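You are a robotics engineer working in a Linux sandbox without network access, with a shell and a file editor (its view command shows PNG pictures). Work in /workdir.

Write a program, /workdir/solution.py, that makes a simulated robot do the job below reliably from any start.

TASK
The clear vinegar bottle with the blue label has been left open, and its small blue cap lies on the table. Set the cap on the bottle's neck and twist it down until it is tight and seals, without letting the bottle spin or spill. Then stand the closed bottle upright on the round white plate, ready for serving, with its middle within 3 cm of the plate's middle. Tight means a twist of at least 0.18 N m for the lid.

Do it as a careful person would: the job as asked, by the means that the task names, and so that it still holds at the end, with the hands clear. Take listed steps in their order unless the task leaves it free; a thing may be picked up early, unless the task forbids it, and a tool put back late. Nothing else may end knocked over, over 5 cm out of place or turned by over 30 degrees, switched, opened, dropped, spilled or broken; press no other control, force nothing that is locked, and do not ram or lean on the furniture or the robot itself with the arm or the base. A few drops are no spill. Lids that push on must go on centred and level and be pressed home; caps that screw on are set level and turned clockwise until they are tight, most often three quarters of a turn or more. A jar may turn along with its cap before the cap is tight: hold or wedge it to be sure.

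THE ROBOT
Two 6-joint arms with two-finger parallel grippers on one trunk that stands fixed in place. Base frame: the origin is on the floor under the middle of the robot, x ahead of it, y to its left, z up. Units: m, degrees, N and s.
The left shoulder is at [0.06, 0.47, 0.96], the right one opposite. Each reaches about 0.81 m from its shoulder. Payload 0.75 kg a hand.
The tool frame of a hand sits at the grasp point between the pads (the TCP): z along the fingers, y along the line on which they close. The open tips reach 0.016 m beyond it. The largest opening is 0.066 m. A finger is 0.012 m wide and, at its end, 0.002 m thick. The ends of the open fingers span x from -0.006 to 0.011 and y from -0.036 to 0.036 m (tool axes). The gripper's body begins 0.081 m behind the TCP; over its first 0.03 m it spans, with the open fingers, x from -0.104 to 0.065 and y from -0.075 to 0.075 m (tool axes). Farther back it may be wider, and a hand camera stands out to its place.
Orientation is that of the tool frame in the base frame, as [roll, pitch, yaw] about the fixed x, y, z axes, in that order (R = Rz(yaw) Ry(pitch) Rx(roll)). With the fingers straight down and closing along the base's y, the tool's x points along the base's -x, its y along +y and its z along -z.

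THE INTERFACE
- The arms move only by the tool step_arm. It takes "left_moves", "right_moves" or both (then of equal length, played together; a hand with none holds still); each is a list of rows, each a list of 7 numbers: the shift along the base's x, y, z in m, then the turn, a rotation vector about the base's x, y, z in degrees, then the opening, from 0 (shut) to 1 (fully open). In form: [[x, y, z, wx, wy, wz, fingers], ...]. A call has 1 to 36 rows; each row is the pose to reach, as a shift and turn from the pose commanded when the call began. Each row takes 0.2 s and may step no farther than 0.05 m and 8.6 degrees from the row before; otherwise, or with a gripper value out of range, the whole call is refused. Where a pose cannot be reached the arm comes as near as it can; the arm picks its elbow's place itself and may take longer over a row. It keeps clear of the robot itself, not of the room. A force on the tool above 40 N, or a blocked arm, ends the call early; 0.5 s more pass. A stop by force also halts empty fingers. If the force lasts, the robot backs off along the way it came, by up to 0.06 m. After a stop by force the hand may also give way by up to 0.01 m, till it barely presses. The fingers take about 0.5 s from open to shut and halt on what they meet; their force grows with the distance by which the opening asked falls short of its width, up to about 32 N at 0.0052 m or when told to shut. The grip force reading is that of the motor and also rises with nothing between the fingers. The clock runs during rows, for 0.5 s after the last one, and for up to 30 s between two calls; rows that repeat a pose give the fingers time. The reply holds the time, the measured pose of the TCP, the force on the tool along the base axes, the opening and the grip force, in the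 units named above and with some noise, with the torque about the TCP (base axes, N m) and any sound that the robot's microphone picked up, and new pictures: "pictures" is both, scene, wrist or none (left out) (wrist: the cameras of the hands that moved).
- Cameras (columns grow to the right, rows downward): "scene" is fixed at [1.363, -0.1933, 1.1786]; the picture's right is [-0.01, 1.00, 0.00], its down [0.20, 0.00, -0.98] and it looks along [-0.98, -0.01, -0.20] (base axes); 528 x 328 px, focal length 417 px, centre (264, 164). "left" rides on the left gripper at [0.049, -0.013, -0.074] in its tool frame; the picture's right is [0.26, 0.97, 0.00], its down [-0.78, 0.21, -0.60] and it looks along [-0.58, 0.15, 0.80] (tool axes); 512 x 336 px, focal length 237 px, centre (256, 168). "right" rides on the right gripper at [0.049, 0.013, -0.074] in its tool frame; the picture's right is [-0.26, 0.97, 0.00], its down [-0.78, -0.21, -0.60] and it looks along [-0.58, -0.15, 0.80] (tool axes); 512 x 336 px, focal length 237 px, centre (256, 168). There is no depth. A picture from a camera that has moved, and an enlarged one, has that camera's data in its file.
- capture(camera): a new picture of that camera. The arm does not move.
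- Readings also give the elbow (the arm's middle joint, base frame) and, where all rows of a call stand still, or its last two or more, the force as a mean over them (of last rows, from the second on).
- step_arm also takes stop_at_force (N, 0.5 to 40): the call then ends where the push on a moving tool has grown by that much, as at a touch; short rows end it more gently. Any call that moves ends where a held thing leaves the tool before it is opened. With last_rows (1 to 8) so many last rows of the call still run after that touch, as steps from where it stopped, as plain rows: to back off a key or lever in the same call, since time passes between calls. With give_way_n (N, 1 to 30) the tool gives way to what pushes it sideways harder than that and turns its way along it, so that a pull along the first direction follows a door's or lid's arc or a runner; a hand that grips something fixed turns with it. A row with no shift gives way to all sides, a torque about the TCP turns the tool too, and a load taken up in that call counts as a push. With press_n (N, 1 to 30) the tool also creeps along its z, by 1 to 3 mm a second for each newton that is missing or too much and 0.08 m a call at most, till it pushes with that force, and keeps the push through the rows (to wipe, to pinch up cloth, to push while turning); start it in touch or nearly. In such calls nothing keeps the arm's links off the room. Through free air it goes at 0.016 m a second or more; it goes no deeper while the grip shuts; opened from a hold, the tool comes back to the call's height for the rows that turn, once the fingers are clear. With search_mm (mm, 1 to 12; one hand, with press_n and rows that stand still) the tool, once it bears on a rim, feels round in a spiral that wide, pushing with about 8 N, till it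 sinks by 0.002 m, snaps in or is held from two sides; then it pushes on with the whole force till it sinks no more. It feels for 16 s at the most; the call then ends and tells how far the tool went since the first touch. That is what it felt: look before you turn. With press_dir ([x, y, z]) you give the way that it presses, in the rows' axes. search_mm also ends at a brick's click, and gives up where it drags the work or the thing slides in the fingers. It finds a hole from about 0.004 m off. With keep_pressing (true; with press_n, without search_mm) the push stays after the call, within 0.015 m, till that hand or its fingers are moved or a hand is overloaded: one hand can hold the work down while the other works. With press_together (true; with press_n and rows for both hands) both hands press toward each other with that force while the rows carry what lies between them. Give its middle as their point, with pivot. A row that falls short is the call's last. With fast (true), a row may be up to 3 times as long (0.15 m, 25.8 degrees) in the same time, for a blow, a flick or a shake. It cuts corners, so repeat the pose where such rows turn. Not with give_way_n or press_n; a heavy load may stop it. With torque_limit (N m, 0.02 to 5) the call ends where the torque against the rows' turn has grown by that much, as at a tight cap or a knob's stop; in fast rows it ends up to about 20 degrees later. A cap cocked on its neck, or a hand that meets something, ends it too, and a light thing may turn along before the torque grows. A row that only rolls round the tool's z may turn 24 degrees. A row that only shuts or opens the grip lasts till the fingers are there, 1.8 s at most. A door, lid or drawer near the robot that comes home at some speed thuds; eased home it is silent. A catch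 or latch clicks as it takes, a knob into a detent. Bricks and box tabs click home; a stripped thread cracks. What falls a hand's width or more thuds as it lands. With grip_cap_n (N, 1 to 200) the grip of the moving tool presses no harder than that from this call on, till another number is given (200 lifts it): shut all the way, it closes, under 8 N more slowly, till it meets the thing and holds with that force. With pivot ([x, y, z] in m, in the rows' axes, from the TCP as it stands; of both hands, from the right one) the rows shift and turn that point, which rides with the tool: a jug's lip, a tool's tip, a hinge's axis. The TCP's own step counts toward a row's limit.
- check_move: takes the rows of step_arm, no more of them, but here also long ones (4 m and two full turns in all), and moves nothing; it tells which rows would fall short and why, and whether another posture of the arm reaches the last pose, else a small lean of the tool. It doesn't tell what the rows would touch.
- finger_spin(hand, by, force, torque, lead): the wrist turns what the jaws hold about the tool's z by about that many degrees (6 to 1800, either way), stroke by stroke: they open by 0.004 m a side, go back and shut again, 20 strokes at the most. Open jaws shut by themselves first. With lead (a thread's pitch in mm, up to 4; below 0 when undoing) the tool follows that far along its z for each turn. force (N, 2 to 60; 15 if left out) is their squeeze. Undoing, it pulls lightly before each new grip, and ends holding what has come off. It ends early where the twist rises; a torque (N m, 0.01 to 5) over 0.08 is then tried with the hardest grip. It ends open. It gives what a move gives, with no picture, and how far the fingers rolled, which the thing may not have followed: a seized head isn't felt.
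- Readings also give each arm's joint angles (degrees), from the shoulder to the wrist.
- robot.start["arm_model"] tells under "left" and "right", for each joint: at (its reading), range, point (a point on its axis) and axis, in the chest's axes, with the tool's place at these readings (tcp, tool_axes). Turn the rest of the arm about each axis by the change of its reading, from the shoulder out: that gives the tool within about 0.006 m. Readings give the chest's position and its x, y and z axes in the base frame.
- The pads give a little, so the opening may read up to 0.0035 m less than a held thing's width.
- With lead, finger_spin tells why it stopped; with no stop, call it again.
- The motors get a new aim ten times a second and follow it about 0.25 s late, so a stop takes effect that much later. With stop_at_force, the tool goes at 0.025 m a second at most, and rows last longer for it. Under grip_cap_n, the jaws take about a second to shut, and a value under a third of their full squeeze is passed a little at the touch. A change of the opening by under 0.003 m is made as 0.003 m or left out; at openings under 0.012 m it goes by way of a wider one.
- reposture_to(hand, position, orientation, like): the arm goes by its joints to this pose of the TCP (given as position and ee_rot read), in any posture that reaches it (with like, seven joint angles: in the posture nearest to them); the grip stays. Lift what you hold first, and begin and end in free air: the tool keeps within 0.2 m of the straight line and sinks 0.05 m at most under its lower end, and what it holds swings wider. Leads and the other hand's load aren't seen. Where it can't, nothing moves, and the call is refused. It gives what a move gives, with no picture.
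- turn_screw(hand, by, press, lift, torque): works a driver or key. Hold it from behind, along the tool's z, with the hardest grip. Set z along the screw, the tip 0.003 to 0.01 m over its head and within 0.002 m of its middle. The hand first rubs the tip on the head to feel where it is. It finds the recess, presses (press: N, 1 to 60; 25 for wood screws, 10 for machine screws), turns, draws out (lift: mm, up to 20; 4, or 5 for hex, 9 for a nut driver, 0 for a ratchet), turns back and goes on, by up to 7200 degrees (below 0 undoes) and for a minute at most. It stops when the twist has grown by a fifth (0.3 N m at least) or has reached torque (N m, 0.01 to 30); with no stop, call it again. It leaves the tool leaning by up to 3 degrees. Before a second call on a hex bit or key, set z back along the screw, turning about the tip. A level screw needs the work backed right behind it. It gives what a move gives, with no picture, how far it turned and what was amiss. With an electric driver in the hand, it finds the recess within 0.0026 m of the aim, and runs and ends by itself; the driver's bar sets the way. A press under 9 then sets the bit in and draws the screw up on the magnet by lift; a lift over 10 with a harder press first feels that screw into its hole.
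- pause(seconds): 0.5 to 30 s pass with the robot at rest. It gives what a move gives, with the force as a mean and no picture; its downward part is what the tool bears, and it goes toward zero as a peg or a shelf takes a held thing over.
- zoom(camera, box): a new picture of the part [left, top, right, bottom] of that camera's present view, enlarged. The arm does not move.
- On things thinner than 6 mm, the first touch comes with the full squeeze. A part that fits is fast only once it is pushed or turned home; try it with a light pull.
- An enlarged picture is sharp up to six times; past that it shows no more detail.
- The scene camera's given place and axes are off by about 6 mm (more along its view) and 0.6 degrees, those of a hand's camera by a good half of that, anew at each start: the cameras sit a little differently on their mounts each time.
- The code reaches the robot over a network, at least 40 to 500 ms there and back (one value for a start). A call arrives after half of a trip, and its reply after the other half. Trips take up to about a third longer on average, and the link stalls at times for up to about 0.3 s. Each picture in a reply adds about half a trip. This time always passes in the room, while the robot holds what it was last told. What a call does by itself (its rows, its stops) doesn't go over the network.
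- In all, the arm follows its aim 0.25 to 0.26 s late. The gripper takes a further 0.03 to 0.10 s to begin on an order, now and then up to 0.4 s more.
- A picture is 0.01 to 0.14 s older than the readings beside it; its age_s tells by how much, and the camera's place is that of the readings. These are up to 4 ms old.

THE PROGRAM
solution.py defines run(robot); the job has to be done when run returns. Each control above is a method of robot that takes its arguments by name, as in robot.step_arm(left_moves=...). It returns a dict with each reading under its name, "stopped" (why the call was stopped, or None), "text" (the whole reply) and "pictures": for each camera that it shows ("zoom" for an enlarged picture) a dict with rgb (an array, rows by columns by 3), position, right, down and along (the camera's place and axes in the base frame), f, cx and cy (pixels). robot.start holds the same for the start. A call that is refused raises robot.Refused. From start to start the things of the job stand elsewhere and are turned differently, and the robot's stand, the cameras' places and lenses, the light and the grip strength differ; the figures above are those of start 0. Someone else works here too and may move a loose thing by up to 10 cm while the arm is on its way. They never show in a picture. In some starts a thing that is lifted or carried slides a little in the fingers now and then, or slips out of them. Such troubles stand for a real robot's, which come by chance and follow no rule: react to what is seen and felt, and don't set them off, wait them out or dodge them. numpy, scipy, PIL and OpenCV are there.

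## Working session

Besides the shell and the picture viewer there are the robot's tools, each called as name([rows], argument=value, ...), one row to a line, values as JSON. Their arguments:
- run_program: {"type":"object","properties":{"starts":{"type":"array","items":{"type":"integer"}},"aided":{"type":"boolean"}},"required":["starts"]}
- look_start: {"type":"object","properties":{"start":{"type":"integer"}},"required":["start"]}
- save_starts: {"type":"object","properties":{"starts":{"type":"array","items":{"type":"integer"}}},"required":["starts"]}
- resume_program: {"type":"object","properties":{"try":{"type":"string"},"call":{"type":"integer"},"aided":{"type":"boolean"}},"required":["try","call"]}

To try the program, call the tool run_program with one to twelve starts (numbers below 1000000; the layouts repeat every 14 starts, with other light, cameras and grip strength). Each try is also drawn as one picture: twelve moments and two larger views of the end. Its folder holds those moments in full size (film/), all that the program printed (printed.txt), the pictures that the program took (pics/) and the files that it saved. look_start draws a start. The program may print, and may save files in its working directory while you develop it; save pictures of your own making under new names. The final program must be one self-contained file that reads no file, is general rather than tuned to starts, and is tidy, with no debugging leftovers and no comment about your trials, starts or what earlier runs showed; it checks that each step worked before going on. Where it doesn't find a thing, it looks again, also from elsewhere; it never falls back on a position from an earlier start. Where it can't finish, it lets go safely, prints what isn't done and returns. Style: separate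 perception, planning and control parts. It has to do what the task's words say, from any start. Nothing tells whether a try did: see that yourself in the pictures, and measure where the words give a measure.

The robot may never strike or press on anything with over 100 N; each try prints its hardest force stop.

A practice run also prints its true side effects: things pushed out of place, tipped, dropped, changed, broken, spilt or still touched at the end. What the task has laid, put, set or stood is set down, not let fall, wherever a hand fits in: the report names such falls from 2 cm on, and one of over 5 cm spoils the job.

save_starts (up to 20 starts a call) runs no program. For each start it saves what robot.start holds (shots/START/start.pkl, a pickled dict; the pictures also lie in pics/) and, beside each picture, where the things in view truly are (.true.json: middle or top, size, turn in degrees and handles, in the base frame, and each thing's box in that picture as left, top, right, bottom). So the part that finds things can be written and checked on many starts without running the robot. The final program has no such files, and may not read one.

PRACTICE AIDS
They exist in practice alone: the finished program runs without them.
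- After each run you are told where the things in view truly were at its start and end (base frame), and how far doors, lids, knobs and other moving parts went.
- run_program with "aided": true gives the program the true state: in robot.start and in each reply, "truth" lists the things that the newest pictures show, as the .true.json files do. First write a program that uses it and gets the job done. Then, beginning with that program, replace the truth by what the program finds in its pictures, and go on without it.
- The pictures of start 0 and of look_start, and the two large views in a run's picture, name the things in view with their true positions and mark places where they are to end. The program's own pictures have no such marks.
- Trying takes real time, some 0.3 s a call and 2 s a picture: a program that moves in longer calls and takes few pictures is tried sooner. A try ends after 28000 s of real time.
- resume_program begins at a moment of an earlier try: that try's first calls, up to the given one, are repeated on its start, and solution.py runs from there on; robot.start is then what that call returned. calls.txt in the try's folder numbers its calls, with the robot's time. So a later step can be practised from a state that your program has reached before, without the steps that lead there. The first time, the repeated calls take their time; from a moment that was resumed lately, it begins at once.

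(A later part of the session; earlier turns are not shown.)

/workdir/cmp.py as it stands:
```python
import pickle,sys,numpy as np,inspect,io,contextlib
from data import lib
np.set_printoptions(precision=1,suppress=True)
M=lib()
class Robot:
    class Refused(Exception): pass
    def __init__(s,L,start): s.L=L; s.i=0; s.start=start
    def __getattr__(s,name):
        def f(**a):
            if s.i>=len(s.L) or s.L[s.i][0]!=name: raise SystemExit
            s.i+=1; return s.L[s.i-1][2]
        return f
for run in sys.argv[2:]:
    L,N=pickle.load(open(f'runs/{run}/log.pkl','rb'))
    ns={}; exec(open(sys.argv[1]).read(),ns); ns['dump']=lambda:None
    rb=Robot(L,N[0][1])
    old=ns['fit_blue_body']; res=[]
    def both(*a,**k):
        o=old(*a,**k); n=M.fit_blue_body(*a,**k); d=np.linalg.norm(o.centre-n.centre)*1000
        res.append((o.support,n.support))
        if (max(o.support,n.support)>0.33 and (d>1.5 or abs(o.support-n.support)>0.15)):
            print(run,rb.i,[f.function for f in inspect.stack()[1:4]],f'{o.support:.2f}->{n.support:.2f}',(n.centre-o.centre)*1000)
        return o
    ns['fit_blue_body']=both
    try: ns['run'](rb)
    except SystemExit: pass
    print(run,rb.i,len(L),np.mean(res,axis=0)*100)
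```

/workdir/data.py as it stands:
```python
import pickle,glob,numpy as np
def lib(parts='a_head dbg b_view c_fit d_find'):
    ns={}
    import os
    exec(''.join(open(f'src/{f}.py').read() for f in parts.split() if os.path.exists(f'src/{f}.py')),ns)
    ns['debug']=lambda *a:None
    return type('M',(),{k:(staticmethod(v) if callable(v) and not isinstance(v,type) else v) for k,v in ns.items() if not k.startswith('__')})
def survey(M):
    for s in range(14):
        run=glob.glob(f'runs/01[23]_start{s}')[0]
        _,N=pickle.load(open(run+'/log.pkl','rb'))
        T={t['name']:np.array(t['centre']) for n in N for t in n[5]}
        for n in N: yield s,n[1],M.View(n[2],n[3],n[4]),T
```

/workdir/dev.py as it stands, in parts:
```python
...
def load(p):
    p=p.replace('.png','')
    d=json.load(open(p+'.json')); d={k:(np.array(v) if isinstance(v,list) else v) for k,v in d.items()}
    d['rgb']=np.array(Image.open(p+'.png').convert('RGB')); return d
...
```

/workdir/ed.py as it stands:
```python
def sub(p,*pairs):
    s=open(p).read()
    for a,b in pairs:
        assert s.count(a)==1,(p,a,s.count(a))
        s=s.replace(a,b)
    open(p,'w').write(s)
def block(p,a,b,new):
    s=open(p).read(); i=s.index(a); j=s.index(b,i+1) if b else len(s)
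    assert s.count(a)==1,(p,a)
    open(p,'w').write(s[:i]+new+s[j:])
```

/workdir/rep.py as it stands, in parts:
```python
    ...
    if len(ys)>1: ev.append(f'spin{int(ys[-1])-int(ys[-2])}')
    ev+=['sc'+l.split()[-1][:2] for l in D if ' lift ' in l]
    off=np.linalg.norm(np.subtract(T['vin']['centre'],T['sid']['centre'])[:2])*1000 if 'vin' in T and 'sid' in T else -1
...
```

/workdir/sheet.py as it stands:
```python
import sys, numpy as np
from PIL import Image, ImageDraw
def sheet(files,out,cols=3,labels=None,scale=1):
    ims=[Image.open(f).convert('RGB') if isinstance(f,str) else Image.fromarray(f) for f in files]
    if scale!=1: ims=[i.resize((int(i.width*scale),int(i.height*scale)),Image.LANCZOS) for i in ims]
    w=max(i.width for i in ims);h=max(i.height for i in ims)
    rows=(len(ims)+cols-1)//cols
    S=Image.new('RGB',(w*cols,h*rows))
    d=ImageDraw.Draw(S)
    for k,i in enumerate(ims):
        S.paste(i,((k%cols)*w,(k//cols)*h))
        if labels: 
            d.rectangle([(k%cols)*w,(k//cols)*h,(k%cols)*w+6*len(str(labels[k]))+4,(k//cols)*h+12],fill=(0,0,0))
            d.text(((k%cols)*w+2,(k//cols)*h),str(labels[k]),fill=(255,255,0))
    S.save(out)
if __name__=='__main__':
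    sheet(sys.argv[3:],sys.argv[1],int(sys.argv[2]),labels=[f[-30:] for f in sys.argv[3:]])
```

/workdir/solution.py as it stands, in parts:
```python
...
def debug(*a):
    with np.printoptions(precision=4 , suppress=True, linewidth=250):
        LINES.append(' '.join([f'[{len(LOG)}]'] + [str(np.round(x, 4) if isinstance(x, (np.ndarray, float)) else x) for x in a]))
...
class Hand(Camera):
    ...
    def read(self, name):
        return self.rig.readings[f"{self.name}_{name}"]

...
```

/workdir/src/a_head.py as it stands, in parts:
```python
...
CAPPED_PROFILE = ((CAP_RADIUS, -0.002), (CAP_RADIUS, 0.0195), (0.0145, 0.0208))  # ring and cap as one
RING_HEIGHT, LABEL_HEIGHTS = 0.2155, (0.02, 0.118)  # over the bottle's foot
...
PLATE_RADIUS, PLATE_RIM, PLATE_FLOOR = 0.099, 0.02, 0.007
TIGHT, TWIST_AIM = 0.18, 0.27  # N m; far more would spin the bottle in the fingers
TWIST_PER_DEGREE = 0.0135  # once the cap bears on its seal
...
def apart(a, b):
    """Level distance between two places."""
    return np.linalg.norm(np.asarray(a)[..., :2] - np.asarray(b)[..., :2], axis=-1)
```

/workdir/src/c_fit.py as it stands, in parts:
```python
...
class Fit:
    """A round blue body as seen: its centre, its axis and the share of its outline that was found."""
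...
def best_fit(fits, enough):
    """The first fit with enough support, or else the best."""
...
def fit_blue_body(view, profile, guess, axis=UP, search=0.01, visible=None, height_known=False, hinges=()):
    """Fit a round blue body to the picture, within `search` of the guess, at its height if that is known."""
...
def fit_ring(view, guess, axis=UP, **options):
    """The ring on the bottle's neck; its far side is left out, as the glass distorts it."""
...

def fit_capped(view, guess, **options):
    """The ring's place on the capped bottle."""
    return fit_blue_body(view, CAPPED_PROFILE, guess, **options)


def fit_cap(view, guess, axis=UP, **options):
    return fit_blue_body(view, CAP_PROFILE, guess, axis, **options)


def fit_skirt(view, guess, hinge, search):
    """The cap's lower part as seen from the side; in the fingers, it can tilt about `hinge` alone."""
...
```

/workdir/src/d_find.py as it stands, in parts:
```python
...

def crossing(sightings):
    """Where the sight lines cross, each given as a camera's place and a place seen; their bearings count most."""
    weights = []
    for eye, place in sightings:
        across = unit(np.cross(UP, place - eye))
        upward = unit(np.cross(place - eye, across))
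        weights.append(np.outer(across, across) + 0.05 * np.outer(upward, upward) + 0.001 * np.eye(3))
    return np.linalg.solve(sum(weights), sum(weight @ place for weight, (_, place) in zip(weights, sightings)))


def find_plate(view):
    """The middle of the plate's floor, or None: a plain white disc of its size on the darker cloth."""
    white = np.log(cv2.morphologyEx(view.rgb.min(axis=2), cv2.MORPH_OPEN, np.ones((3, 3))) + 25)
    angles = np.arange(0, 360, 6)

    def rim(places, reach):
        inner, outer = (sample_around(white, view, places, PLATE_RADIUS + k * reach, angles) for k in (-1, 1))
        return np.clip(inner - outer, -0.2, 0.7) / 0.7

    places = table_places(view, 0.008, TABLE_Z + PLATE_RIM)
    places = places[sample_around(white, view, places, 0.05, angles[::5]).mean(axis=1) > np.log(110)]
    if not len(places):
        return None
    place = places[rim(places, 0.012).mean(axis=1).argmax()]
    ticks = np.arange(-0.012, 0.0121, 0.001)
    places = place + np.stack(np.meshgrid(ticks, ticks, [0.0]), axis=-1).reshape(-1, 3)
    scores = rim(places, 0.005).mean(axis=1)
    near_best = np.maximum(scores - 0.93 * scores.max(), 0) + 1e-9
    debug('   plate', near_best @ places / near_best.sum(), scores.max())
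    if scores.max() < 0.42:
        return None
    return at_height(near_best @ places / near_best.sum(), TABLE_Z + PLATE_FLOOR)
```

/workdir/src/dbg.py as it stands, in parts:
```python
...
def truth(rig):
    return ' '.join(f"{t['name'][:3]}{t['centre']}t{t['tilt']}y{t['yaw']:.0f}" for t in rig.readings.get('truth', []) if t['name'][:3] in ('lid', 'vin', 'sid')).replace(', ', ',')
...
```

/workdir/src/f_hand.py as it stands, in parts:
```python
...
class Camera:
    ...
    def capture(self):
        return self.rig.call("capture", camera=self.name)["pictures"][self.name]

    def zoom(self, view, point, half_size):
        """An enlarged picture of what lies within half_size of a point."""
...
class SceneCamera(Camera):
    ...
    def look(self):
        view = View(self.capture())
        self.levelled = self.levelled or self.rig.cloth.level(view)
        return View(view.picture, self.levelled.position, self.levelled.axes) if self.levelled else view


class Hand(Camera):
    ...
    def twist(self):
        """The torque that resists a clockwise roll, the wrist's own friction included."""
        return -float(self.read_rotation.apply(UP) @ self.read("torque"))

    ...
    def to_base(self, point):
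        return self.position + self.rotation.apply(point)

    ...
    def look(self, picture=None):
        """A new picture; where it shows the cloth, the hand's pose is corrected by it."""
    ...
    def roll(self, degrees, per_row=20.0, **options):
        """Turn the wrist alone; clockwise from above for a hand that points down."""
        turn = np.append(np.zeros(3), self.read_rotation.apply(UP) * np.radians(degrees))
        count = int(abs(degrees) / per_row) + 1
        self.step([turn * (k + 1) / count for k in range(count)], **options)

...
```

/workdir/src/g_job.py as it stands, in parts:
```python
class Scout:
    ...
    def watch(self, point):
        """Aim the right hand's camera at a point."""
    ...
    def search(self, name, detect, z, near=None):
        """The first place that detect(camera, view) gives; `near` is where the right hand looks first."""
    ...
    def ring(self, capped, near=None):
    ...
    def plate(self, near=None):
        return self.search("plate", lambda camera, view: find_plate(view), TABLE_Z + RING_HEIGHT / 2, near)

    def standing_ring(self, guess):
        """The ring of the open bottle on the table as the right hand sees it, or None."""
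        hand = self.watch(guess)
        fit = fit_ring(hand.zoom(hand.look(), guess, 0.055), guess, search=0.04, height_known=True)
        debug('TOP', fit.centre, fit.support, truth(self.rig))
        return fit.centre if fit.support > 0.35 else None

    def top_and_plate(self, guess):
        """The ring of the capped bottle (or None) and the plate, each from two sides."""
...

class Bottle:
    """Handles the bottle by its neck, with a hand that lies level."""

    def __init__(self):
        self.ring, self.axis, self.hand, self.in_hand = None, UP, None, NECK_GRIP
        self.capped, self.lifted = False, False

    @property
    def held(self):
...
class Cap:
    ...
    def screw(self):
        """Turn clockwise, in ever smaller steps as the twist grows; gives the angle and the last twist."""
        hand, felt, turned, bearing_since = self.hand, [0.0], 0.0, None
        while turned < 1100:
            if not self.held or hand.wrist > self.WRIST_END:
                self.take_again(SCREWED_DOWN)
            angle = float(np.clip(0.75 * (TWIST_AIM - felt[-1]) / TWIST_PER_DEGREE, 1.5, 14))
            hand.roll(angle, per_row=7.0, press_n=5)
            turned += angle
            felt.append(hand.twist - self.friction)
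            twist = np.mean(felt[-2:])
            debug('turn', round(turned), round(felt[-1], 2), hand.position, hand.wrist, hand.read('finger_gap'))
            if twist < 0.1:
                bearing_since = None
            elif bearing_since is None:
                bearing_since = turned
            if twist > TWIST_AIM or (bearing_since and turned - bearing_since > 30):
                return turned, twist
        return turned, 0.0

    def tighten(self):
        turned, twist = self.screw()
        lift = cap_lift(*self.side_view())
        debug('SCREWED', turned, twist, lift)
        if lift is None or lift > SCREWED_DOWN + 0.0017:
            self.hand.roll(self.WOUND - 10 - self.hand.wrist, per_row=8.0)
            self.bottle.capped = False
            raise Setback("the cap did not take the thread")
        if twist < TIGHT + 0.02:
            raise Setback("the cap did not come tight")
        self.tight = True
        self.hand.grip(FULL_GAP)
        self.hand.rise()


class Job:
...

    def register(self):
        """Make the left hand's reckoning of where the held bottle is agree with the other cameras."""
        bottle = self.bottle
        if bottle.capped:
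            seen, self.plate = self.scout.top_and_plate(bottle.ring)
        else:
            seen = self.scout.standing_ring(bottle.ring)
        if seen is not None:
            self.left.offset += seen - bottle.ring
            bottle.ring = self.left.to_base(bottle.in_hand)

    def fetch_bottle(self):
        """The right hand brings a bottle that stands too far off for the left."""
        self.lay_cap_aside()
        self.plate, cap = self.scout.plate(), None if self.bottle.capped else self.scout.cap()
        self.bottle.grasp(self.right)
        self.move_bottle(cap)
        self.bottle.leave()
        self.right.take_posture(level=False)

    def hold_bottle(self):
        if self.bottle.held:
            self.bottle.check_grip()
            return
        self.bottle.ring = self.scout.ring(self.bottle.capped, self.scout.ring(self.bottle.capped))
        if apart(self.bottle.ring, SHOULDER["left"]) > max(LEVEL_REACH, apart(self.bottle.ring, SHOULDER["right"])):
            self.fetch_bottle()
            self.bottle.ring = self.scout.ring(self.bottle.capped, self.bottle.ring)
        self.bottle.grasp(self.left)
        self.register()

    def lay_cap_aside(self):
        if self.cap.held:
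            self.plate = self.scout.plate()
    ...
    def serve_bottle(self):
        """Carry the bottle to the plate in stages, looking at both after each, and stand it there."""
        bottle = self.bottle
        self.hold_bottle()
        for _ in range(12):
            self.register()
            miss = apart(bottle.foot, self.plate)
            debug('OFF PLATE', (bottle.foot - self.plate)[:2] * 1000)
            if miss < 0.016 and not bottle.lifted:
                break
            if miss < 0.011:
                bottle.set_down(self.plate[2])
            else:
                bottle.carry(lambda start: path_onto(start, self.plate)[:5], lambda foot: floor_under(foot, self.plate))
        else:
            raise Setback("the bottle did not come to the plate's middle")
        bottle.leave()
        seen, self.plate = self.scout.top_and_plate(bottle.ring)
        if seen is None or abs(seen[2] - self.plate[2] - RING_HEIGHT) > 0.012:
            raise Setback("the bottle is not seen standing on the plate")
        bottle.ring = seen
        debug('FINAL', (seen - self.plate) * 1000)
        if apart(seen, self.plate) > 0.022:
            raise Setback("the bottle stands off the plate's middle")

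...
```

run_program(starts=[20,21,22,23,24,25,26,27,28,29,32,33], aided=true)

```text
start 20: the program ran to its end; ended at 291 s after 220 calls; force stops 0; side effects: none; picture: runs/023_start20/film.png
truly, at the start (base frame, m): vinegar bottle middle [0.293, 0.005, 0.866], turned 153.0 degrees; side plate middle [0.384, 0.265, 0.76], turned -18.0 degrees; lid middle [0.39, -0.15, 0.759], turned -90.0 degrees; cap middle [0.637, 0.471, 1.034], turned -90.0 degrees
truly, at the end (base frame, m): vinegar bottle middle [0.389, 0.266, 0.873], turned -169.0 degrees; side plate middle [0.384, 0.265, 0.76], turned -18.0 degrees; lid middle [0.389, 0.266, 0.984], turned -101.0 degrees; cap middle [0.637, 0.471, 1.034], turned -90.0 degrees
Done: the cap is tight and the bottle stands on the plate.

start 21: the program ran to its end; ended at 507 s after 374 calls; force stops 0; side effects: none; picture: runs/023_start21/film.png
truly, at the start (base frame, m): vinegar bottle middle [0.48, -0.12, 0.866], turned 29.0 degrees; side plate middle [0.347, 0.247, 0.76], turned -42.0 degrees; lid middle [0.34, -0.15, 0.759], turned -90.0 degrees; water cup middle [0.568, 0.047, 0.774], turned -122.0 degrees
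truly, at the end (base frame, m): vinegar bottle middle [0.349, 0.228, 0.873], turned 94.0 degrees; side plate middle [0.347, 0.247, 0.76], turned -42.0 degrees; lid middle [0.349, 0.228, 0.984], turned -80.0 degrees; cap middle [0.587, 0.471, 1.034], turned -90.0 degrees
Done: the cap is tight and the bottle stands on the plate.

start 22: the program ran to its end; ended at 262 s after 251 calls; force stops 0; side effects: none; picture: runs/023_start22/film.png
truly, at the start (base frame, m): vinegar bottle middle [0.48, -0.032, 0.866], turned 97.0 degrees; side plate middle [0.422, 0.155, 0.76], turned 12.0 degrees; lid middle [0.39, -0.15, 0.759], turned -90.0 degrees
truly, at the end (base frame, m): vinegar bottle middle [0.415, 0.156, 0.873], turned 104.0 degrees; side plate middle [0.422, 0.155, 0.76], turned 12.0 degrees; lid middle [0.415, 0.156, 0.984], turned -131.0 degrees; cap middle [0.637, 0.471, 1.034], turned -90.0 degrees
Done: the cap is tight and the bottle stands on the plate.

start 23: the program ran to its end; ended at 317 s after 305 calls; force stops 0; side effects: none; picture: runs/023_start23/film.png
truly, at the start (base frame, m): vinegar bottle middle [0.479, 0.032, 0.866], turned -158.0 degrees; side plate middle [0.35, 0.226, 0.76], turned 127.0 degrees; lid middle [0.39, -0.15, 0.759], turned -90.0 degrees
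truly, at the end (base frame, m): vinegar bottle middle [0.356, 0.227, 0.873], turned -127.0 degrees; side plate middle [0.35, 0.226, 0.76], turned 127.0 degrees; lid middle [0.356, 0.227, 0.984], turned -91.0 degrees; cap middle [0.637, 0.471, 1.034], turned -90.0 degrees
Setback: the bottle is not seen standing on the plate.
Setback: the bottle is not seen standing on the plate.
Done: the cap is tight and the bottle stands on the plate.

start 24: the program ran to its end; ended at 382 s after 417 calls; force stops 0; side effects: none; picture: runs/023_start24/film.png
truly, at the start (base frame, m): vinegar bottle middle [0.309, -0.043, 0.866], turned -105.0 degrees; side plate middle [0.334, 0.332, 0.76], turned -148.0 degrees; lid middle [0.39, -0.15, 0.759], turned -90.0 degrees
truly, at the end (base frame, m): vinegar bottle middle [0.342, 0.33, 0.873], turned -14.0 degrees; side plate middle [0.334, 0.332, 0.76], turned -148.0 degrees; lid middle [0.342, 0.33, 0.984], turned -33.0 degrees; cap middle [0.637, 0.471, 1.034], turned -90.0 degrees
Setback: the bottle's neck is not where it was.
Setback: the bottle is not seen standing on the plate.
Setback: the bottle is not seen standing on the plate.
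Setback: the bottle is not seen standing on the plate.
Setback: the bottle is not seen standing on the plate.
Not done: the bottle is not served, as there were too many setbacks.

start 25: the program ran to its end; ended at 390 s after 413 calls; force stops 0; side effects: none; picture: runs/023_start25/film.png
truly, at the start (base frame, m): vinegar bottle middle [0.506, 0.01, 0.866], turned -72.0 degrees; side plate middle [0.401, 0.219, 0.76], turned -61.0 degrees; lid middle [0.39, -0.1, 0.759], turned -90.0 degrees
truly, at the end (base frame, m): vinegar bottle middle [0.403, 0.205, 0.873], turned -47.0 degrees; side plate middle [0.401, 0.219, 0.76], turned -61.0 degrees; lid middle [0.403, 0.205, 0.984], turned -99.0 degrees; cap middle [0.637, 0.521, 1.034], turned -90.0 degrees
Setback: the bottle is not seen standing on the plate.
Setback: the bottle is not seen standing on the plate.
Setback: the bottle is not seen standing on the plate.
Setback: the bottle is not seen standing on the plate.
Setback: the bottle is not seen standing on the plate.
Not done: the bottle is not served, as there were too many setbacks.

start 26: the program ran to its end; ended at 336 s after 275 calls; force stops 0; side effects: none; picture: runs/023_start26/film.png
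truly, at the start (base frame, m): vinegar bottle middle [0.392, 0.006, 0.866], turned -66.0 degrees; side plate middle [0.304, 0.182, 0.76], turned -171.0 degrees; lid middle [0.39, -0.15, 0.759], turned -90.0 degrees
truly, at the end (base frame, m): vinegar bottle middle [0.31, 0.174, 0.873], turned -39.0 degrees; side plate middle [0.304, 0.182, 0.76], turned -171.0 degrees; lid middle [0.31, 0.174, 0.984], turned -106.0 degrees
Done: the cap is tight and the bottle stands on the plate.

start 27: the program ran to its end; ended at 266 s after 237 calls; force stops 0; side effects: none; picture: runs/023_start27/film.png
truly, at the start (base frame, m): vinegar bottle middle [0.404, 0.036, 0.866], turned -3.0 degrees; side plate middle [0.309, 0.237, 0.76], turned -10.0 degrees; lid middle [0.39, -0.1, 0.759], turned -90.0 degrees
truly, at the end (base frame, m): vinegar bottle middle [0.312, 0.238, 0.873], turned 39.0 degrees; side plate middle [0.309, 0.237, 0.76], turned -10.0 degrees; lid middle [0.312, 0.238, 0.984], turned -85.0 degrees
Done: the cap is tight and the bottle stands on the plate.

start 28: the program ran to its end; ended at 328 s after 316 calls; force stops 0; side effects: none; picture: runs/023_start28/film.png
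truly, at the start (base frame, m): vinegar bottle middle [0.502, -0.099, 0.866], turned 27.0 degrees; side plate middle [0.438, 0.25, 0.76], turned 90.0 degrees
truly, at the end (base frame, m): vinegar bottle middle [0.436, 0.246, 0.873], turned 70.0 degrees; side plate middle [0.438, 0.25, 0.76], turned 90.0 degrees; lid middle [0.436, 0.246, 0.984], turned -95.0 degrees; cap middle [0.637, 0.421, 1.034], turned -90.0 degrees; fish sauce bottle middle [0.637, 0.421, 0.895], turned -90.0 degrees
Setback: the bottle's neck is not where it was.
Done: the cap is tight and the bottle stands on the plate.

start 29: the program ran to its end; ended at 291 s after 347 calls; force stops 0; side effects: none; picture: runs/023_start29/film.png
truly, at the start (base frame, m): vinegar bottle middle [0.375, 0.007, 0.866], turned 137.0 degrees; side plate middle [0.401, 0.299, 0.76], turned -30.0 degrees; lid middle [0.44, -0.15, 0.759], turned -90.0 degrees
truly, at the end (base frame, m): vinegar bottle middle [0.412, 0.291, 0.873], turned -176.0 degrees; side plate middle [0.401, 0.299, 0.76], turned -30.0 degrees; lid middle [0.412, 0.291, 0.984], turned -92.0 degrees; cap middle [0.687, 0.471, 1.034], turned -90.0 degrees
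Setback: the bottle did not come to the plate's middle.
Done: the cap is tight and the bottle stands on the plate.

start 32: the program ran to its end; ended at 256 s after 261 calls; force stops 0; side effects: none; picture: runs/023_start32/film.png
truly, at the start (base frame, m): vinegar bottle middle [0.44, -0.073, 0.866], turned 28.0 degrees; side plate middle [0.336, 0.193, 0.76], turned -87.0 degrees; lid middle [0.39, -0.15, 0.759], turned -90.0 degrees
truly, at the end (base frame, m): vinegar bottle middle [0.351, 0.195, 0.873], turned 55.0 degrees; side plate middle [0.336, 0.193, 0.76], turned -87.0 degrees; lid middle [0.351, 0.195, 0.984], turned -93.0 degrees
Done: the cap is tight and the bottle stands on the plate.

start 33: the program ran to its end; ended at 321 s after 262 calls; force stops 0; side effects: none; picture: runs/023_start33/film.png
truly, at the start (base frame, m): vinegar bottle middle [0.518, -0.2, 0.866], turned -31.0 degrees; side plate middle [0.416, 0.072, 0.76], turned 40.0 degrees; lid middle [0.44, -0.2, 0.759], turned -90.0 degrees
truly, at the end (base frame, m): vinegar bottle middle [0.431, 0.066, 0.873], turned 6.0 degrees; side plate middle [0.416, 0.072, 0.76], turned 40.0 degrees; lid middle [0.431, 0.066, 0.984], turned -117.0 degrees
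Done: the cap is tight and the bottle stands on the plate.
```

```bash
cd /workdir; python3 rep.py 023 | cut -c1-230; for s in 23 24 25 29; do echo == $s; grep -h -e '  top ' -e TOPS runs/023_start$s/debug.txt | sed -E 's/(lid|sid)\[[^ ]*//g; s/  +/ /g' | tail -9; done; grep -h -B1 'SETBACK the bottle.s' runs/023_start2[48]/debug.txt | cut -c1-150
```

```text
023_start20 off 5 tilt(3, 60) F26 over7 screw@144 291/0.25/0.0119 spin-17 sc23
023_start21 off 19 tilt(4, 137) F26 over6 slide28@115 slide27@159 screw@252 263/0.27/0.0115 slide5@284 slide6@306 spin0 sc21
023_start22 off 7 tilt(4, 216) F26 over6 screw@189 268/0.30/0.0115 slide6@234 spin-1 sc20
023_start23 off 6 tilt(2, 166) F26 over7 screw@146 263/0.29/0.0117 SETB@220:the bottle is not seen standing on the p SETB@262:the bottle is not seen standing on the p spin0 sc23
023_start24 off 8 tilt(4, 249) F29 over4 screw@158 266/0.27/0.0119 slide5@193 SETB@209:the bottle's neck is not where it was SETB@298:the bottle is not seen standing on the p SETB@337:the bottle is not seen standing on the p SETB@
023_start25 off 14 tilt(3, 226) F36 over5 screw@171 268/0.28/0.0123 SETB@248:the bottle is not seen standing on the p SETB@289:the bottle is not seen standing on the p SETB@331:the bottle is not seen standing on the p SETB@372:the
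023_start26 off 10 tilt(4, 170) F26 over5 slide28@64 screw@158 275/0.29/0.0117 slide4@171 slide6@192 spin-4 sc26
023_start27 off 3 tilt(3, 83) F32 over6 screw@162 263/0.29/0.0113 spin-1 sc19
023_start28 off 4 tilt(2, 39) F25 over7 screw@192 264/0.27/0.0115 SETB@237:the bottle's neck is not where it was spin0 sc20
023_start29 off 14 tilt(4, 174) F30 over8 slide5@65 screw@143 259/0.27/0.0117 SETB@273:the bottle did not come to the plate's m spin0 sc26
023_start32 off 15 tilt(4, 108) F27 over8 screw@189 264/0.30/0.0117 spin-1 sc19
023_start33 off 16 tilt(4, 117) F27 over8 screw@199 267/0.30/0.0115 spin0 sc16
== 23
[289] top right [0.3628 0.2262 0.97 ] 0.7104
[291] top scene [0.2276 0.208 0.9437] 0.3745
[291] TOPS [0.3638 0.2289 0.9703] [0.3593 0.2296 0.7549] vin[0.355,0.227,0.873]t0y-127 
[293] top right [0.3627 0.2261 0.97 ] 0.7149
[295] top scene [0.2255 0.2079 0.9431] 0.3676
[295] TOPS [0.3638 0.2291 0.9701] [0.3593 0.2297 0.7547] vin[0.355,0.227,0.873]t0y-127 
[303] top right [0.3634 0.2246 0.9706] 0.8165
[305] top scene [0.3567 0.2301 0.9712] 0.6194
[305] TOPS [0.3662 0.2314 0.9704] [0.3598 0.2298 0.7548] vin[0.356,0.227,0.873]t0y-127 
== 24
[400] top right [0.3461 0.3316 0.9713] 0.8942
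[402] top scene [0.335 0.3263 0.9708] 0.7052
[402] TOPS [0.3581 0.3659 0.9599] [0.3488 0.3673 0.7329] vin[0.342,0.33,0.873]t0y-14 
[404] top right [0.3461 0.3321 0.971 ] 0.8914
[406] top scene [0.3351 0.3266 0.9708] 0.7253
[406] TOPS [0.3579 0.3657 0.96 ] [0.3487 0.3671 0.733 ] vin[0.342,0.33,0.873]t0y-14 
[414] top right [0.3459 0.3335 0.9707] 0.8869
[416] top scene [0.3334 0.3256 0.9711] 0.8937
[416] TOPS [0.3576 0.3672 0.9597] [0.3472 0.3648 0.735 ] vin[0.342,0.33,0.873]t0y-14 
== 25
[396] top right [0.407 0.1982 0.9724] 0.7219
[398] top scene [0.4039 0.2059 0.9729] 0.8198
[398] TOPS [0.4237 0.2333 0.9602] [0.4154 0.2394 0.742 ] vin[0.403,0.204,0.873]t1y-47 
[400] top right [0.4072 0.1982 0.9722] 0.7441
[402] top scene [0.4038 0.2056 0.9729] 0.8158
[402] TOPS [0.4241 0.2337 0.9599] [0.4156 0.2395 0.7417] vin[0.403,0.204,0.873]t1y-47 
[410] top right [0.4093 0.202 0.9712] 0.7058
[412] top scene [0.4057 0.2101 0.9722] 0.8648
[412] TOPS [0.4271 0.2398 0.9583] [0.4181 0.2431 0.7394] vin[0.403,0.205,0.873]t0y-47 
== 29
[325] top right [0.4099 0.3026 0.9952] 0.4286
[327] top scene [0.3797 0.3305 0.986 ] 0.5277
[327] TOPS [0.4034 0.2886 1.0005] [0.4026 0.2896 0.7623] vin[0.407,0.295,0.899]t3y-175 
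[335] top right [0.4109 0.3017 0.9702] 0.4651
[337] top scene [0.3793 0.3325 0.9591] 0.5688
[337] TOPS [0.4045 0.288 0.976 ] [0.4029 0.2882 0.7631] vin[0.407,0.295,0.874]t3y-175 
[345] top right [0.4191 0.295 0.9691] 0.8366
[347] top scene [0.404 0.2967 0.9687] 0.8519
[347] TOPS [0.4125 0.2815 0.9748] [0.4019 0.2899 0.7618] vin[0.412,0.291,0.873]t0y-176 
[209] ring [0.3369 0.1499 0.9643] [0. 0.] 0.2923 [16.4  0.7  4.3] 0.066 vin[0.331,0.127,0.866]t0y-72 sid[0.334,0.332,0.76]t0y-148 lid[0.331,0.127,0.97
[209] SETBACK the bottle's neck is not where it was
--
[237] ring [0.3934 0.0843 0.9645] [0. 0.] 0.1981 [17.6  2.9  7.8] 0.066 vin[0.396,0.083,0.866]t0y41 sid[0.438,0.25,0.76]t0y90 lid[0.396,0.083,0.978]t0
[237] SETBACK the bottle's neck is not where it was
```

```bash
cd /workdir && cat > tq.py <<'E'
import pickle,sys,re,glob,numpy as np
for run in sorted(sum((glob.glob(f'runs/{p}*') for p in sys.argv[1:]),[])):
    L,N=pickle.load(open(run+'/log.pkl','rb')); D=open(run+'/debug.txt').read().split('\n')
    t=[l.split() for l in D if ' turn ' in l]
    if not t: continue
    r=L[int(t[-1][0][1:-1])-1][2]
    fr=[l.split('friction')[1] for l in D if 'friction' in l][-1]
    print(run[5:],'G',r['left_grip_force'],r['right_grip_force'],'fr',np.mean(eval(fr)).round(2),' '.join(f'{x[2]}:{float(x[3])*100:.0f}' for x in t[-9:]))
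E
python3 tq.py 023 022; python3 - <<'E'
import pickle,glob
for s in range(20,34):
    try: L,N=pickle.load(open(f'/workdir/runs/023_start{s}/log.pkl','rb'))
    except: continue
    print(s,N[0][1]['pictures']['scene']['position'],end='; ')
E
python3 cmp2.py solution.py 023_start24:209 023_start28:237
```

```text
022_start10 G 30.8 31.0 fr 0.01 190:7 201:4 214:7 226:6 237:7 249:4 262:21 265:26 267:29
022_start11 G 28.1 27.6 fr 0.03 189:3 203:3 216:0 230:4 242:3 256:23 258:22 260:27 262:27
022_start13 G 32.7 32.4 fr 0.04 229:6 241:8 251:12 260:20 264:24 265:26 267:20 271:32 273:28
022_start2 G 32.9 33.4 fr 0.05 229:-0 243:5 255:17 261:25 262:27 264:26 265:24 267:28 268:31
022_start3 G 32.9 33.1 fr -0.0 195:7 205:8 216:8 227:6 238:5 250:14 258:20 261:31 263:32
022_start6 G 32.9 33.1 fr 0.02 210:5 222:2 236:1 250:10 260:18 265:25 266:25 268:29 269:32
022_start8 G 32.7 32.7 fr 0.04 187:6 199:7 210:3 224:1 238:2 251:14 259:22 262:27 263:29
022_start9 G 32.9 32.9 fr 0.03 184:6 196:4 209:5 221:3 235:4 248:15 254:19 259:31 260:28
023_start20 G 21.8 22.2 fr 0.04 262:20 266:26 267:10 277:24 279:18 284:24 285:25 287:19 291:32
023_start21 G 33.5 33.1 fr 0.03 182:2 196:4 208:4 221:-3 235:4 247:6 259:22 262:26 263:29
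023_start22 G 23.6 23.6 fr 0.01 200:3 213:6 225:9 235:6 246:6 258:19 262:20 266:32 268:28
023_start23 G 25.1 25.3 fr 0.04 184:2 198:3 211:5 223:3 236:7 248:10 257:19 261:26 263:33
023_start24 G 32.7 32.9 fr 0.02 195:5 207:-2 221:1 235:4 247:2 261:26 263:26 264:27 266:28
023_start25 G 24.3 23.7 fr 0.04 198:5 210:4 223:6 235:6 246:1 260:18 265:24 266:26 268:30
023_start26 G 33.0 33.1 fr 0.02 222:5 234:2 248:2 262:17 268:24 269:26 271:23 273:28 275:31
023_start27 G 21.2 21.0 fr 0.05 188:4 201:-2 215:1 229:5 242:1 256:20 259:23 262:31 263:27
023_start28 G 33.4 32.7 fr 0.03 200:6 212:7 223:6 235:7 246:5 258:22 261:24 263:26 264:30
023_start29 G 33.5 33.0 fr 0.02 169:4 182:4 195:7 206:4 219:1 233:1 247:8 257:26 259:28
023_start32 G 33.5 33.1 fr 0.03 199:4 212:3 225:8 235:6 247:7 258:21 261:25 263:28 264:33
023_start33 G 33.4 33.3 fr 0.01 219:5 232:4 244:7 255:19 260:25 261:23 264:27 265:27 267:35
20 [ 0.888  -0.8403  1.33  ]; 21 [0.4901 0.8897 1.1475]; 22 [1.2842 0.5736 1.2701]; 23 [1.079  0.3396 1.121 ]; 24 [-0.1716 -0.5694  1.1939]; 25 [-0.08   -0.5276  1.1731]; 26 [-0.1357 -0.5834  1.2075]; 27 [0.7544 0.6669 1.2128]; 28 [1.3131 0.06   1.2551]; 29 [ 0.8416 -0.4887  1.2779]; 32 [ 0.6734 -0.5182  1.2965]; 33 [0.98   0.3593 1.3097]; Setback: the bottle's neck is not where it was.
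Setback: the bottle's neck is not where it was.
```

View /workdir/view/a.png

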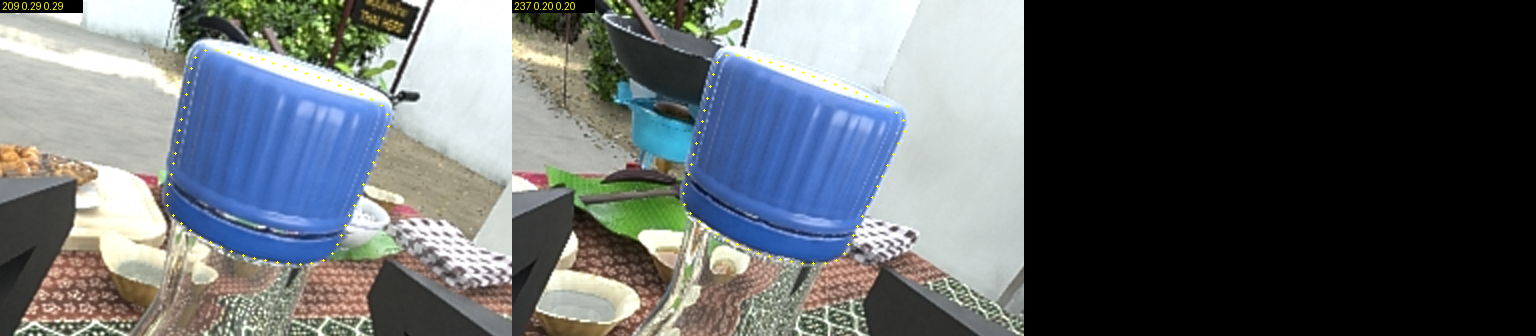

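```bash
cd /workdir && grep ' turn ' runs/023_start20/debug.txt | tail -12 | cut -c1-90; python3 - <<'E'
import pickle
L,N=pickle.load(open('runs/023_start20/log.pkl','rb'))
print([t for t in L[143][2]['truth'] if t['name']=='lid'])
print(L[133][1]); print(L[133][2]['text'])
E
cat > solution.py <<'E'
import numpy as np
from scipy.spatial.transform import Rotation
def run(robot):
    R=dict(robot.start)
    def yaws():
        r=robot.capture(camera='left'); return [(t['name'][:3],round(t['yaw']),t['tilt'],t['centre'][2]) for t in r['truth'] if t['name'][:3] in('lid','vin')]
    def rolls(n,deg,**o):
        out=[]
        for _ in range(n):
            z=Rotation.from_euler('xyz',R['right_ee_rot'],degrees=True).apply([0,0,1])
            R.update(robot.step_arm(right_moves=[[0,0,0,*(z*deg),0]],**o))
            out.append(-z@R['right_torque'])
        print(o,(np.array(out)*100).round(),np.mean(out[2:]).round(3),yaws(),R['right_position'],R['right_contact_force'],R['left_contact_force'],R['right_joint angles'][-1])
    print(yaws())
    rolls(8,2.5,press_n=5)
    rolls(6,2.5,press_n=10)
    rolls(6,2.5,press_n=15)
    rolls(6,2.5,press_n=5)
    R.update(robot.step_arm(left_moves=[[0,0,-0.006,0,0,0,0],[0,0,-0.012,0,0,0,0],[0,0,-0.012,0,0,0,0]]))
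    rolls(6,2.5,press_n=5)
E
```

```text
[131] turn 235 0.01 [ 0.2996 -0.0989  0.9859] 78.5 0.0307
[132] turn 249 0.12 [ 0.2996 -0.0989  0.9855] 92.6 0.0307
[133] turn 257 0.19 [ 0.2994 -0.099   0.9855] 99.9 0.0307
[134] turn 262 0.2 [ 0.2991 -0.099   0.9852] 104.5 0.0307
[135] turn 266 0.26 [ 0.2989 -0.0988  0.9851] 108.5 0.0307
[136] turn 267 0.1 [ 0.2982 -0.0982  0.9851] 110.5 0.0307
[137] turn 277 0.24 [ 0.2979 -0.0974  0.9842] 119.2 0.0307
[138] turn 279 0.18 [ 0.2978 -0.0974  0.9841] 121.0 0.0304
[139] turn 284 0.24 [ 0.2972 -0.0971  0.984 ] 126.0 0.0304
[140] turn 285 0.25 [ 0.2971 -0.0972  0.9839] 127.5 0.0304
[141] turn 287 0.19 [ 0.2972 -0.0972  0.9838] 128.9 0.0304
[142] turn 291 0.32 [ 0.2972 -0.0974  0.9836] 133.1 0.0301
[{'name': 'lid', 'centre': [0.294, -0.088, 0.978], 'size': [0.032, 0.032, 0.018], 'yaw': -158.0, 'tilt': 0, 'foot_top_z': [0.969, 0.987]}]
{'right_moves': [[0.0, 0.0, 0.0, -0.009433872454498083, -0.0454067597634863, -4.55687173506156, 0.0]], 'press_n': 5}
clock: 183.9
left_position: [0.2919, -0.092, 0.9536]
left_ee_rot: [68.7, -88.7, 56.1]
left_contact_force: [0.3, -0.9, -0.1]
left_torque: [0.05, -0.04, -0.11]
left_finger_gap: 0.0243
left_grip_force: 21.7
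left_joint angles: [73.5, 33.7, 0.0, 104.7, -156.3, 51.5, -14.3]
left_elbow: [0.1211, 0.263, 1.176]
right_position: [0.2991, -0.099, 0.9828]
right_ee_rot: [-179.4, 0.3, 132.7]
right_contact_force: [-3.1, -6.1, 6.0]
right_torque: [0.12, -0.26, 0.24]
right_finger_gap: 0.0307
right_grip_force: 22.0
right_joint angles: [57.2, 17.5, 0.0, 81.3, -0.1, 81.8, 104.5]
right_elbow: [0.1391, -0.3459, 1.228]
right joints allow a turn about the tool's z of: [70.0, -280.0]
chest position: [0.0001, 0.0001, 0.9601]
chest axes: [[1.0, 0.0, 0.0], [0.0, 1.0, 0.0], [0.0, 0.0, 1.0]]
```

resume_program(try="023_start20", call=133, aided=true)

```text
start 20: the program ran to its end; ended at 222 s after 39 calls; force stops 0; side effects: vinegar is still touched; vinegar/cap is still touched; picture: runs/024_start20/film.png
truly, at the start (base frame, m): vinegar bottle middle [0.293, 0.005, 0.866], turned 153.0 degrees; side plate middle [0.384, 0.265, 0.76], turned -18.0 degrees; lid middle [0.39, -0.15, 0.759], turned -90.0 degrees; cap middle [0.637, 0.471, 1.034], turned -90.0 degrees
truly, at the end (base frame, m): vinegar bottle middle [0.295, -0.087, 0.867], turned 111.0 degrees; side plate middle [0.384, 0.265, 0.76], turned -18.0 degrees; lid middle [0.295, -0.087, 0.977], turned 167.0 degrees; water cup middle [0.618, 0.047, 0.774], turned -122.0 degrees; palm syrup cup middle [0.662, -0.096, 0.77], turned -110.0 degrees
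[('vin', 151, 1, 0.867), ('lid', -135, 1, 0.978)]
{'press_n': 5} [29. 26. 30.  7. 23. 24. 28. 21.] 0.221 [('vin', 138, 0, 0.867), ('lid', -153, 0, 0.978)] [0.2976, -0.0975, 0.982] [0.8, 1.0, 13.8] [0.5, -0.4, -0.7] 120.1
{'press_n': 10} [25. 25. 30. 24. 30. 30.] 0.283 [('vin', 134, 0, 0.867), ('lid', -159, 0, 0.978)] [0.2972, -0.0969, 0.9806] [1.5, 3.6, 13.9] [0.3, -5.4, -2.6] 134.6
{'press_n': 15} [33. 32. 34. 44. 49. 45.] 0.43 [('vin', 129, 0, 0.867), ('lid', -169, 0, 0.978)] [0.2975, -0.0958, 0.9795] [-1.8, -1.5, 13.8] [2.5, -3.0, -1.1] 148.5
{'press_n': 5} [50. 40. 46. 40. 36. 43.] 0.413 [('vin', 118, 0, 0.866), ('lid', 177, 0, 0.977)] [0.2981, -0.0976, 0.9792] [2.7, 4.1, 16.8] [1.6, -1.7, -1.3] 163.9
{'press_n': 5} [32. 38. 43. 43. 38. 30.] 0.385 [('vin', 111, 0, 0.867), ('lid', 167, 0, 0.977)] [0.2976, -0.0971, 0.979] [-4.1, -2.0, 11.7] [-0.1, 5.3, 2.0] 174.1
```

```bash
cd /workdir && python3 - <<'E'
from ed import *
block('src/d_find.py','def crossing(','def find_plate(','')
block('src/c_fit.py','def fit_capped(','def fit_cap(','''def fit_capped(view, guess, **options):
    """The ring's place on the capped bottle; where glare hides the cap's top, from its sides and the ring."""
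    whole = fit_blue_body(view, CAPPED_PROFILE, guess, **options)
    if whole.support > 0.65:
        return whole
    lower = fit_blue_body(view, CAPPED_PROFILE, guess, visible=lambda centre, offsets: offsets[:, 2] < 0.016, **options)
    return best_fit([whole, Fit(lower.centre, lower.axis, 0.8 * lower.support)], 0.65)


''')
block('src/g_job.py','    def standing_ring(self, guess):','class Bottle:','''    def top(self, guess, capped):
        """The ring's place as the right hand sees it, given a near guess, or None. The open bottle has to stand."""
        for shift in (0.0, 0.09, -0.09):
            hand = self.watch(guess + [shift, 0, -RING_HEIGHT / 2 * capped])
            view = hand.zoom(hand.look(), guess, 0.065)
            fit = fit_capped(view, guess, search=0.05) if capped else fit_ring(view, guess, search=0.04, height_known=True)
            debug('TOP', fit.centre, fit.support, truth(self.rig))
            if fit.support > 0.38:
                return fit.centre
        return None


''')
block('src/g_job.py','    def register(self):','    def fetch_bottle(self):','''    def register(self):
        """Make the left hand's reckoning agree with the right's on where the held bottle is."""
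        bottle = self.bottle
        seen = self.scout.top(bottle.ring, bottle.capped)
        if seen is not None:
            self.left.offset += seen - bottle.ring
            bottle.ring = self.left.to_base(bottle.in_hand)

''')
sub('src/g_job.py',
('''            self.register()
            miss = apart(bottle.foot, self.plate)
''','''            self.register()
            self.plate = self.scout.plate((bottle.foot + self.plate) / 2)
            miss = apart(bottle.foot, self.plate)
'''),
('''        seen, self.plate = self.scout.top_and_plate(bottle.ring)
        if seen is None or abs(seen[2] - self.plate[2] - RING_HEIGHT) > 0.012:''','''        seen, self.plate = self.scout.top(bottle.ring, capped=True), self.scout.plate(bottle.foot)
        if seen is None or abs(seen[2] - self.plate[2] - RING_HEIGHT) > 0.015:'''),
("debug('OFF PLATE', (bottle.foot - self.plate)[:2] * 1000)","debug('OFF PLATE', (bottle.foot - self.plate)[:2] * 1000, truth(self.rig))"),
("debug('FINAL', (seen - self.plate) * 1000)","debug('FINAL', (seen - self.plate) * 1000, truth(self.rig))"),
('''            hand.roll(angle, per_row=7.0, press_n=5)
''','''            hand.roll(angle, per_row=7.0, press_n=5 if turned < 190 and felt[-1] < 0.15 else 13)
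'''),
('''        """Turn clockwise, in ever smaller steps as the twist grows; gives the angle and the last twist."""
''','''        """Turn clockwise, in ever smaller steps as the twist grows; gives the last twist.

        Toward the end the hand presses harder, so that the table helps to keep the bottle from spinning.
        """
'''),
('''                return turned, twist
        return turned, 0.0''','''                debug('SCREWED', turned, twist, 0)
                return twist
        return 0.0'''),
('turned, twist = self.screw()','twist = self.screw()'),
("        debug('SCREWED', turned, twist, lift)\n",""),
('if twist < 0.1:','if twist < 0.13:'))
sub('src/a_head.py',('0.18, 0.27  #','0.18, 0.31  #'))
sub('rep.py',("""ev+=['sc'+l.split()[-1][:2] for l in D if ' lift ' in l]""","""ev+=['lift'+l.split()[-2][3:]+'sc'+l.split()[-1][:2] for l in D if ' lift ' in l]
    for l in D:
        if 'FINAL' in l: ev.append('fin'+str(np.array(re.search(r'FINAL \\[(.*?)\\]',l)[1].split(),float).round().astype(int)[:2])+str((np.subtract(T['vin']['centre'],T['sid']['centre'])[:2]*1000).round().astype(int)))"""),("/{m[4]}",""))
E
./dev.sh
```

```text
(no output)
```

run_program(starts=[20,24,25,28,29,34,35,36,37,38], aided=true)

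```text
start 20: the program ran to its end; ended at 294 s after 219 calls; force stops 0; side effects: none; picture: runs/025_start20/film.png
truly, at the start (base frame, m): vinegar bottle middle [0.293, 0.005, 0.866], turned 153.0 degrees; side plate middle [0.384, 0.265, 0.76], turned -18.0 degrees; lid middle [0.39, -0.15, 0.759], turned -90.0 degrees; cap middle [0.637, 0.471, 1.034], turned -90.0 degrees
truly, at the end (base frame, m): vinegar bottle middle [0.388, 0.262, 0.873], turned -165.0 degrees; side plate middle [0.384, 0.265, 0.76], turned -18.0 degrees; lid middle [0.388, 0.262, 0.984], turned -95.0 degrees; cap middle [0.637, 0.471, 1.034], turned -90.0 degrees
Done: the cap is tight and the bottle stands on the plate.

start 24: the program ran to its end; ended at 275 s after 281 calls; force stops 0; side effects: none; picture: runs/025_start24/film.png
truly, at the start (base frame, m): vinegar bottle middle [0.309, -0.043, 0.866], turned -105.0 degrees; side plate middle [0.334, 0.332, 0.76], turned -148.0 degrees; lid middle [0.39, -0.15, 0.759], turned -90.0 degrees
truly, at the end (base frame, m): vinegar bottle middle [0.341, 0.334, 0.873], turned -35.0 degrees; side plate middle [0.334, 0.332, 0.76], turned -148.0 degrees; lid middle [0.341, 0.334, 0.984], turned -91.0 degrees; cap middle [0.637, 0.471, 1.034], turned -90.0 degrees
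Done: the cap is tight and the bottle stands on the plate.

start 25: the program ran to its end; ended at 418 s after 461 calls; force stops 0; side effects: none; picture: runs/025_start25/film.png
truly, at the start (base frame, m): vinegar bottle middle [0.506, 0.01, 0.866], turned -72.0 degrees; side plate middle [0.401, 0.219, 0.76], turned -61.0 degrees; lid middle [0.39, -0.1, 0.759], turned -90.0 degrees
truly, at the end (base frame, m): vinegar bottle middle [0.408, 0.211, 0.873], turned -47.0 degrees; side plate middle [0.401, 0.219, 0.76], turned -61.0 degrees; lid middle [0.408, 0.211, 0.984], turned -96.0 degrees; cap middle [0.637, 0.521, 1.034], turned -90.0 degrees
Setback: the bottle did not come to the plate's middle.
Setback: the bottle did not come to the plate's middle.
Done: the cap is tight and the bottle stands on the plate.

start 28: the program ran to its end; ended at 285 s after 270 calls; force stops 0; side effects: none; picture: runs/025_start28/film.png
truly, at the start (base frame, m): vinegar bottle middle [0.502, -0.099, 0.866], turned 27.0 degrees; side plate middle [0.438, 0.25, 0.76], turned 90.0 degrees
truly, at the end (base frame, m): vinegar bottle middle [0.437, 0.244, 0.873], turned 68.0 degrees; side plate middle [0.438, 0.25, 0.76], turned 90.0 degrees; lid middle [0.437, 0.244, 0.984], turned -96.0 degrees; cap middle [0.637, 0.421, 1.034], turned -90.0 degrees; fish sauce bottle middle [0.637, 0.421, 0.895], turned -90.0 degrees
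Done: the cap is tight and the bottle stands on the plate.

start 29: the program ran to its end; ended at 328 s after 323 calls; force stops 0; side effects: none; picture: runs/025_start29/film.png
truly, at the start (base frame, m): vinegar bottle middle [0.375, 0.007, 0.866], turned 137.0 degrees; side plate middle [0.401, 0.299, 0.76], turned -30.0 degrees; lid middle [0.44, -0.15, 0.759], turned -90.0 degrees
truly, at the end (base frame, m): vinegar bottle middle [0.407, 0.288, 0.873], turned -168.0 degrees; side plate middle [0.401, 0.299, 0.76], turned -30.0 degrees; lid middle [0.407, 0.288, 0.984], turned -97.0 degrees; cap middle [0.687, 0.471, 1.034], turned -90.0 degrees
Done: the cap is tight and the bottle stands on the plate.

start 34: the program ran to its end; ended at 212 s after 214 calls; force stops 0; side effects: none; picture: runs/025_start34/film.png
truly, at the start (base frame, m): vinegar bottle middle [0.293, 0.005, 0.866], turned 153.0 degrees; side plate middle [0.384, 0.265, 0.76], turned -18.0 degrees; lid middle [0.39, -0.15, 0.759], turned -90.0 degrees
truly, at the end (base frame, m): vinegar bottle middle [0.391, 0.261, 0.873], turned -153.0 degrees; side plate middle [0.384, 0.265, 0.76], turned -18.0 degrees; lid middle [0.391, 0.261, 0.984], turned -92.0 degrees; cap middle [0.637, 0.471, 1.034], turned -90.0 degrees
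Done: the cap is tight and the bottle stands on the plate.

start 35: the program ran to its end; ended at 442 s after 306 calls; force stops 0; side effects: none; picture: runs/025_start35/film.png
truly, at the start (base frame, m): vinegar bottle middle [0.48, -0.12, 0.866], turned 29.0 degrees; side plate middle [0.347, 0.247, 0.76], turned -42.0 degrees; lid middle [0.34, -0.15, 0.759], turned -90.0 degrees; water cup middle [0.568, 0.047, 0.774], turned -122.0 degrees; palm syrup cup middle [0.612, -0.096, 0.77], turned -110.0 degrees
truly, at the end (base frame, m): vinegar bottle middle [0.349, 0.236, 0.873], turned 83.0 degrees; side plate middle [0.347, 0.247, 0.76], turned -42.0 degrees; lid middle [0.349, 0.236, 0.984], turned -93.0 degrees; cap middle [0.587, 0.471, 1.034], turned -90.0 degrees
Done: the cap is tight and the bottle stands on the plate.

start 36: the program ran to its end; ended at 346 s after 296 calls; force stops 0; side effects: none; picture: runs/025_start36/film.png
truly, at the start (base frame, m): vinegar bottle middle [0.48, -0.032, 0.866], turned 97.0 degrees; side plate middle [0.422, 0.155, 0.76], turned 12.0 degrees; lid middle [0.39, -0.15, 0.759], turned -90.0 degrees
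truly, at the end (base frame, m): vinegar bottle middle [0.429, 0.153, 0.873], turned 97.0 degrees; side plate middle [0.422, 0.155, 0.76], turned 12.0 degrees; lid middle [0.429, 0.153, 0.984], turned -126.0 degrees; cap middle [0.637, 0.471, 1.034], turned -90.0 degrees
Done: the cap is tight and the bottle stands on the plate.

start 37: the program ran to its end; ended at 332 s after 210 calls; force stops 0; side effects: none; picture: runs/025_start37/film.png
truly, at the start (base frame, m): vinegar bottle middle [0.479, 0.032, 0.866], turned -158.0 degrees; side plate middle [0.35, 0.226, 0.76], turned 127.0 degrees; lid middle [0.39, -0.15, 0.759], turned -90.0 degrees
truly, at the end (base frame, m): vinegar bottle middle [0.359, 0.215, 0.873], turned -131.0 degrees; side plate middle [0.35, 0.226, 0.76], turned 127.0 degrees; lid middle [0.359, 0.215, 0.984], turned -98.0 degrees
Done: the cap is tight and the bottle stands on the plate.

start 38: the program ran to its end; ended at 283 s after 247 calls; force stops 0; side effects: none; picture: runs/025_start38/film.png
truly, at the start (base frame, m): vinegar bottle middle [0.309, -0.043, 0.866], turned -105.0 degrees; side plate middle [0.334, 0.332, 0.76], turned -148.0 degrees; lid middle [0.39, -0.15, 0.759], turned -90.0 degrees
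truly, at the end (base frame, m): vinegar bottle middle [0.341, 0.327, 0.873], turned -35.0 degrees; side plate middle [0.334, 0.332, 0.76], turned -148.0 degrees; lid middle [0.341, 0.327, 0.984], turned -72.0 degrees; cap middle [0.637, 0.471, 1.034], turned -90.0 degrees
Done: the cap is tight and the bottle stands on the plate.
```

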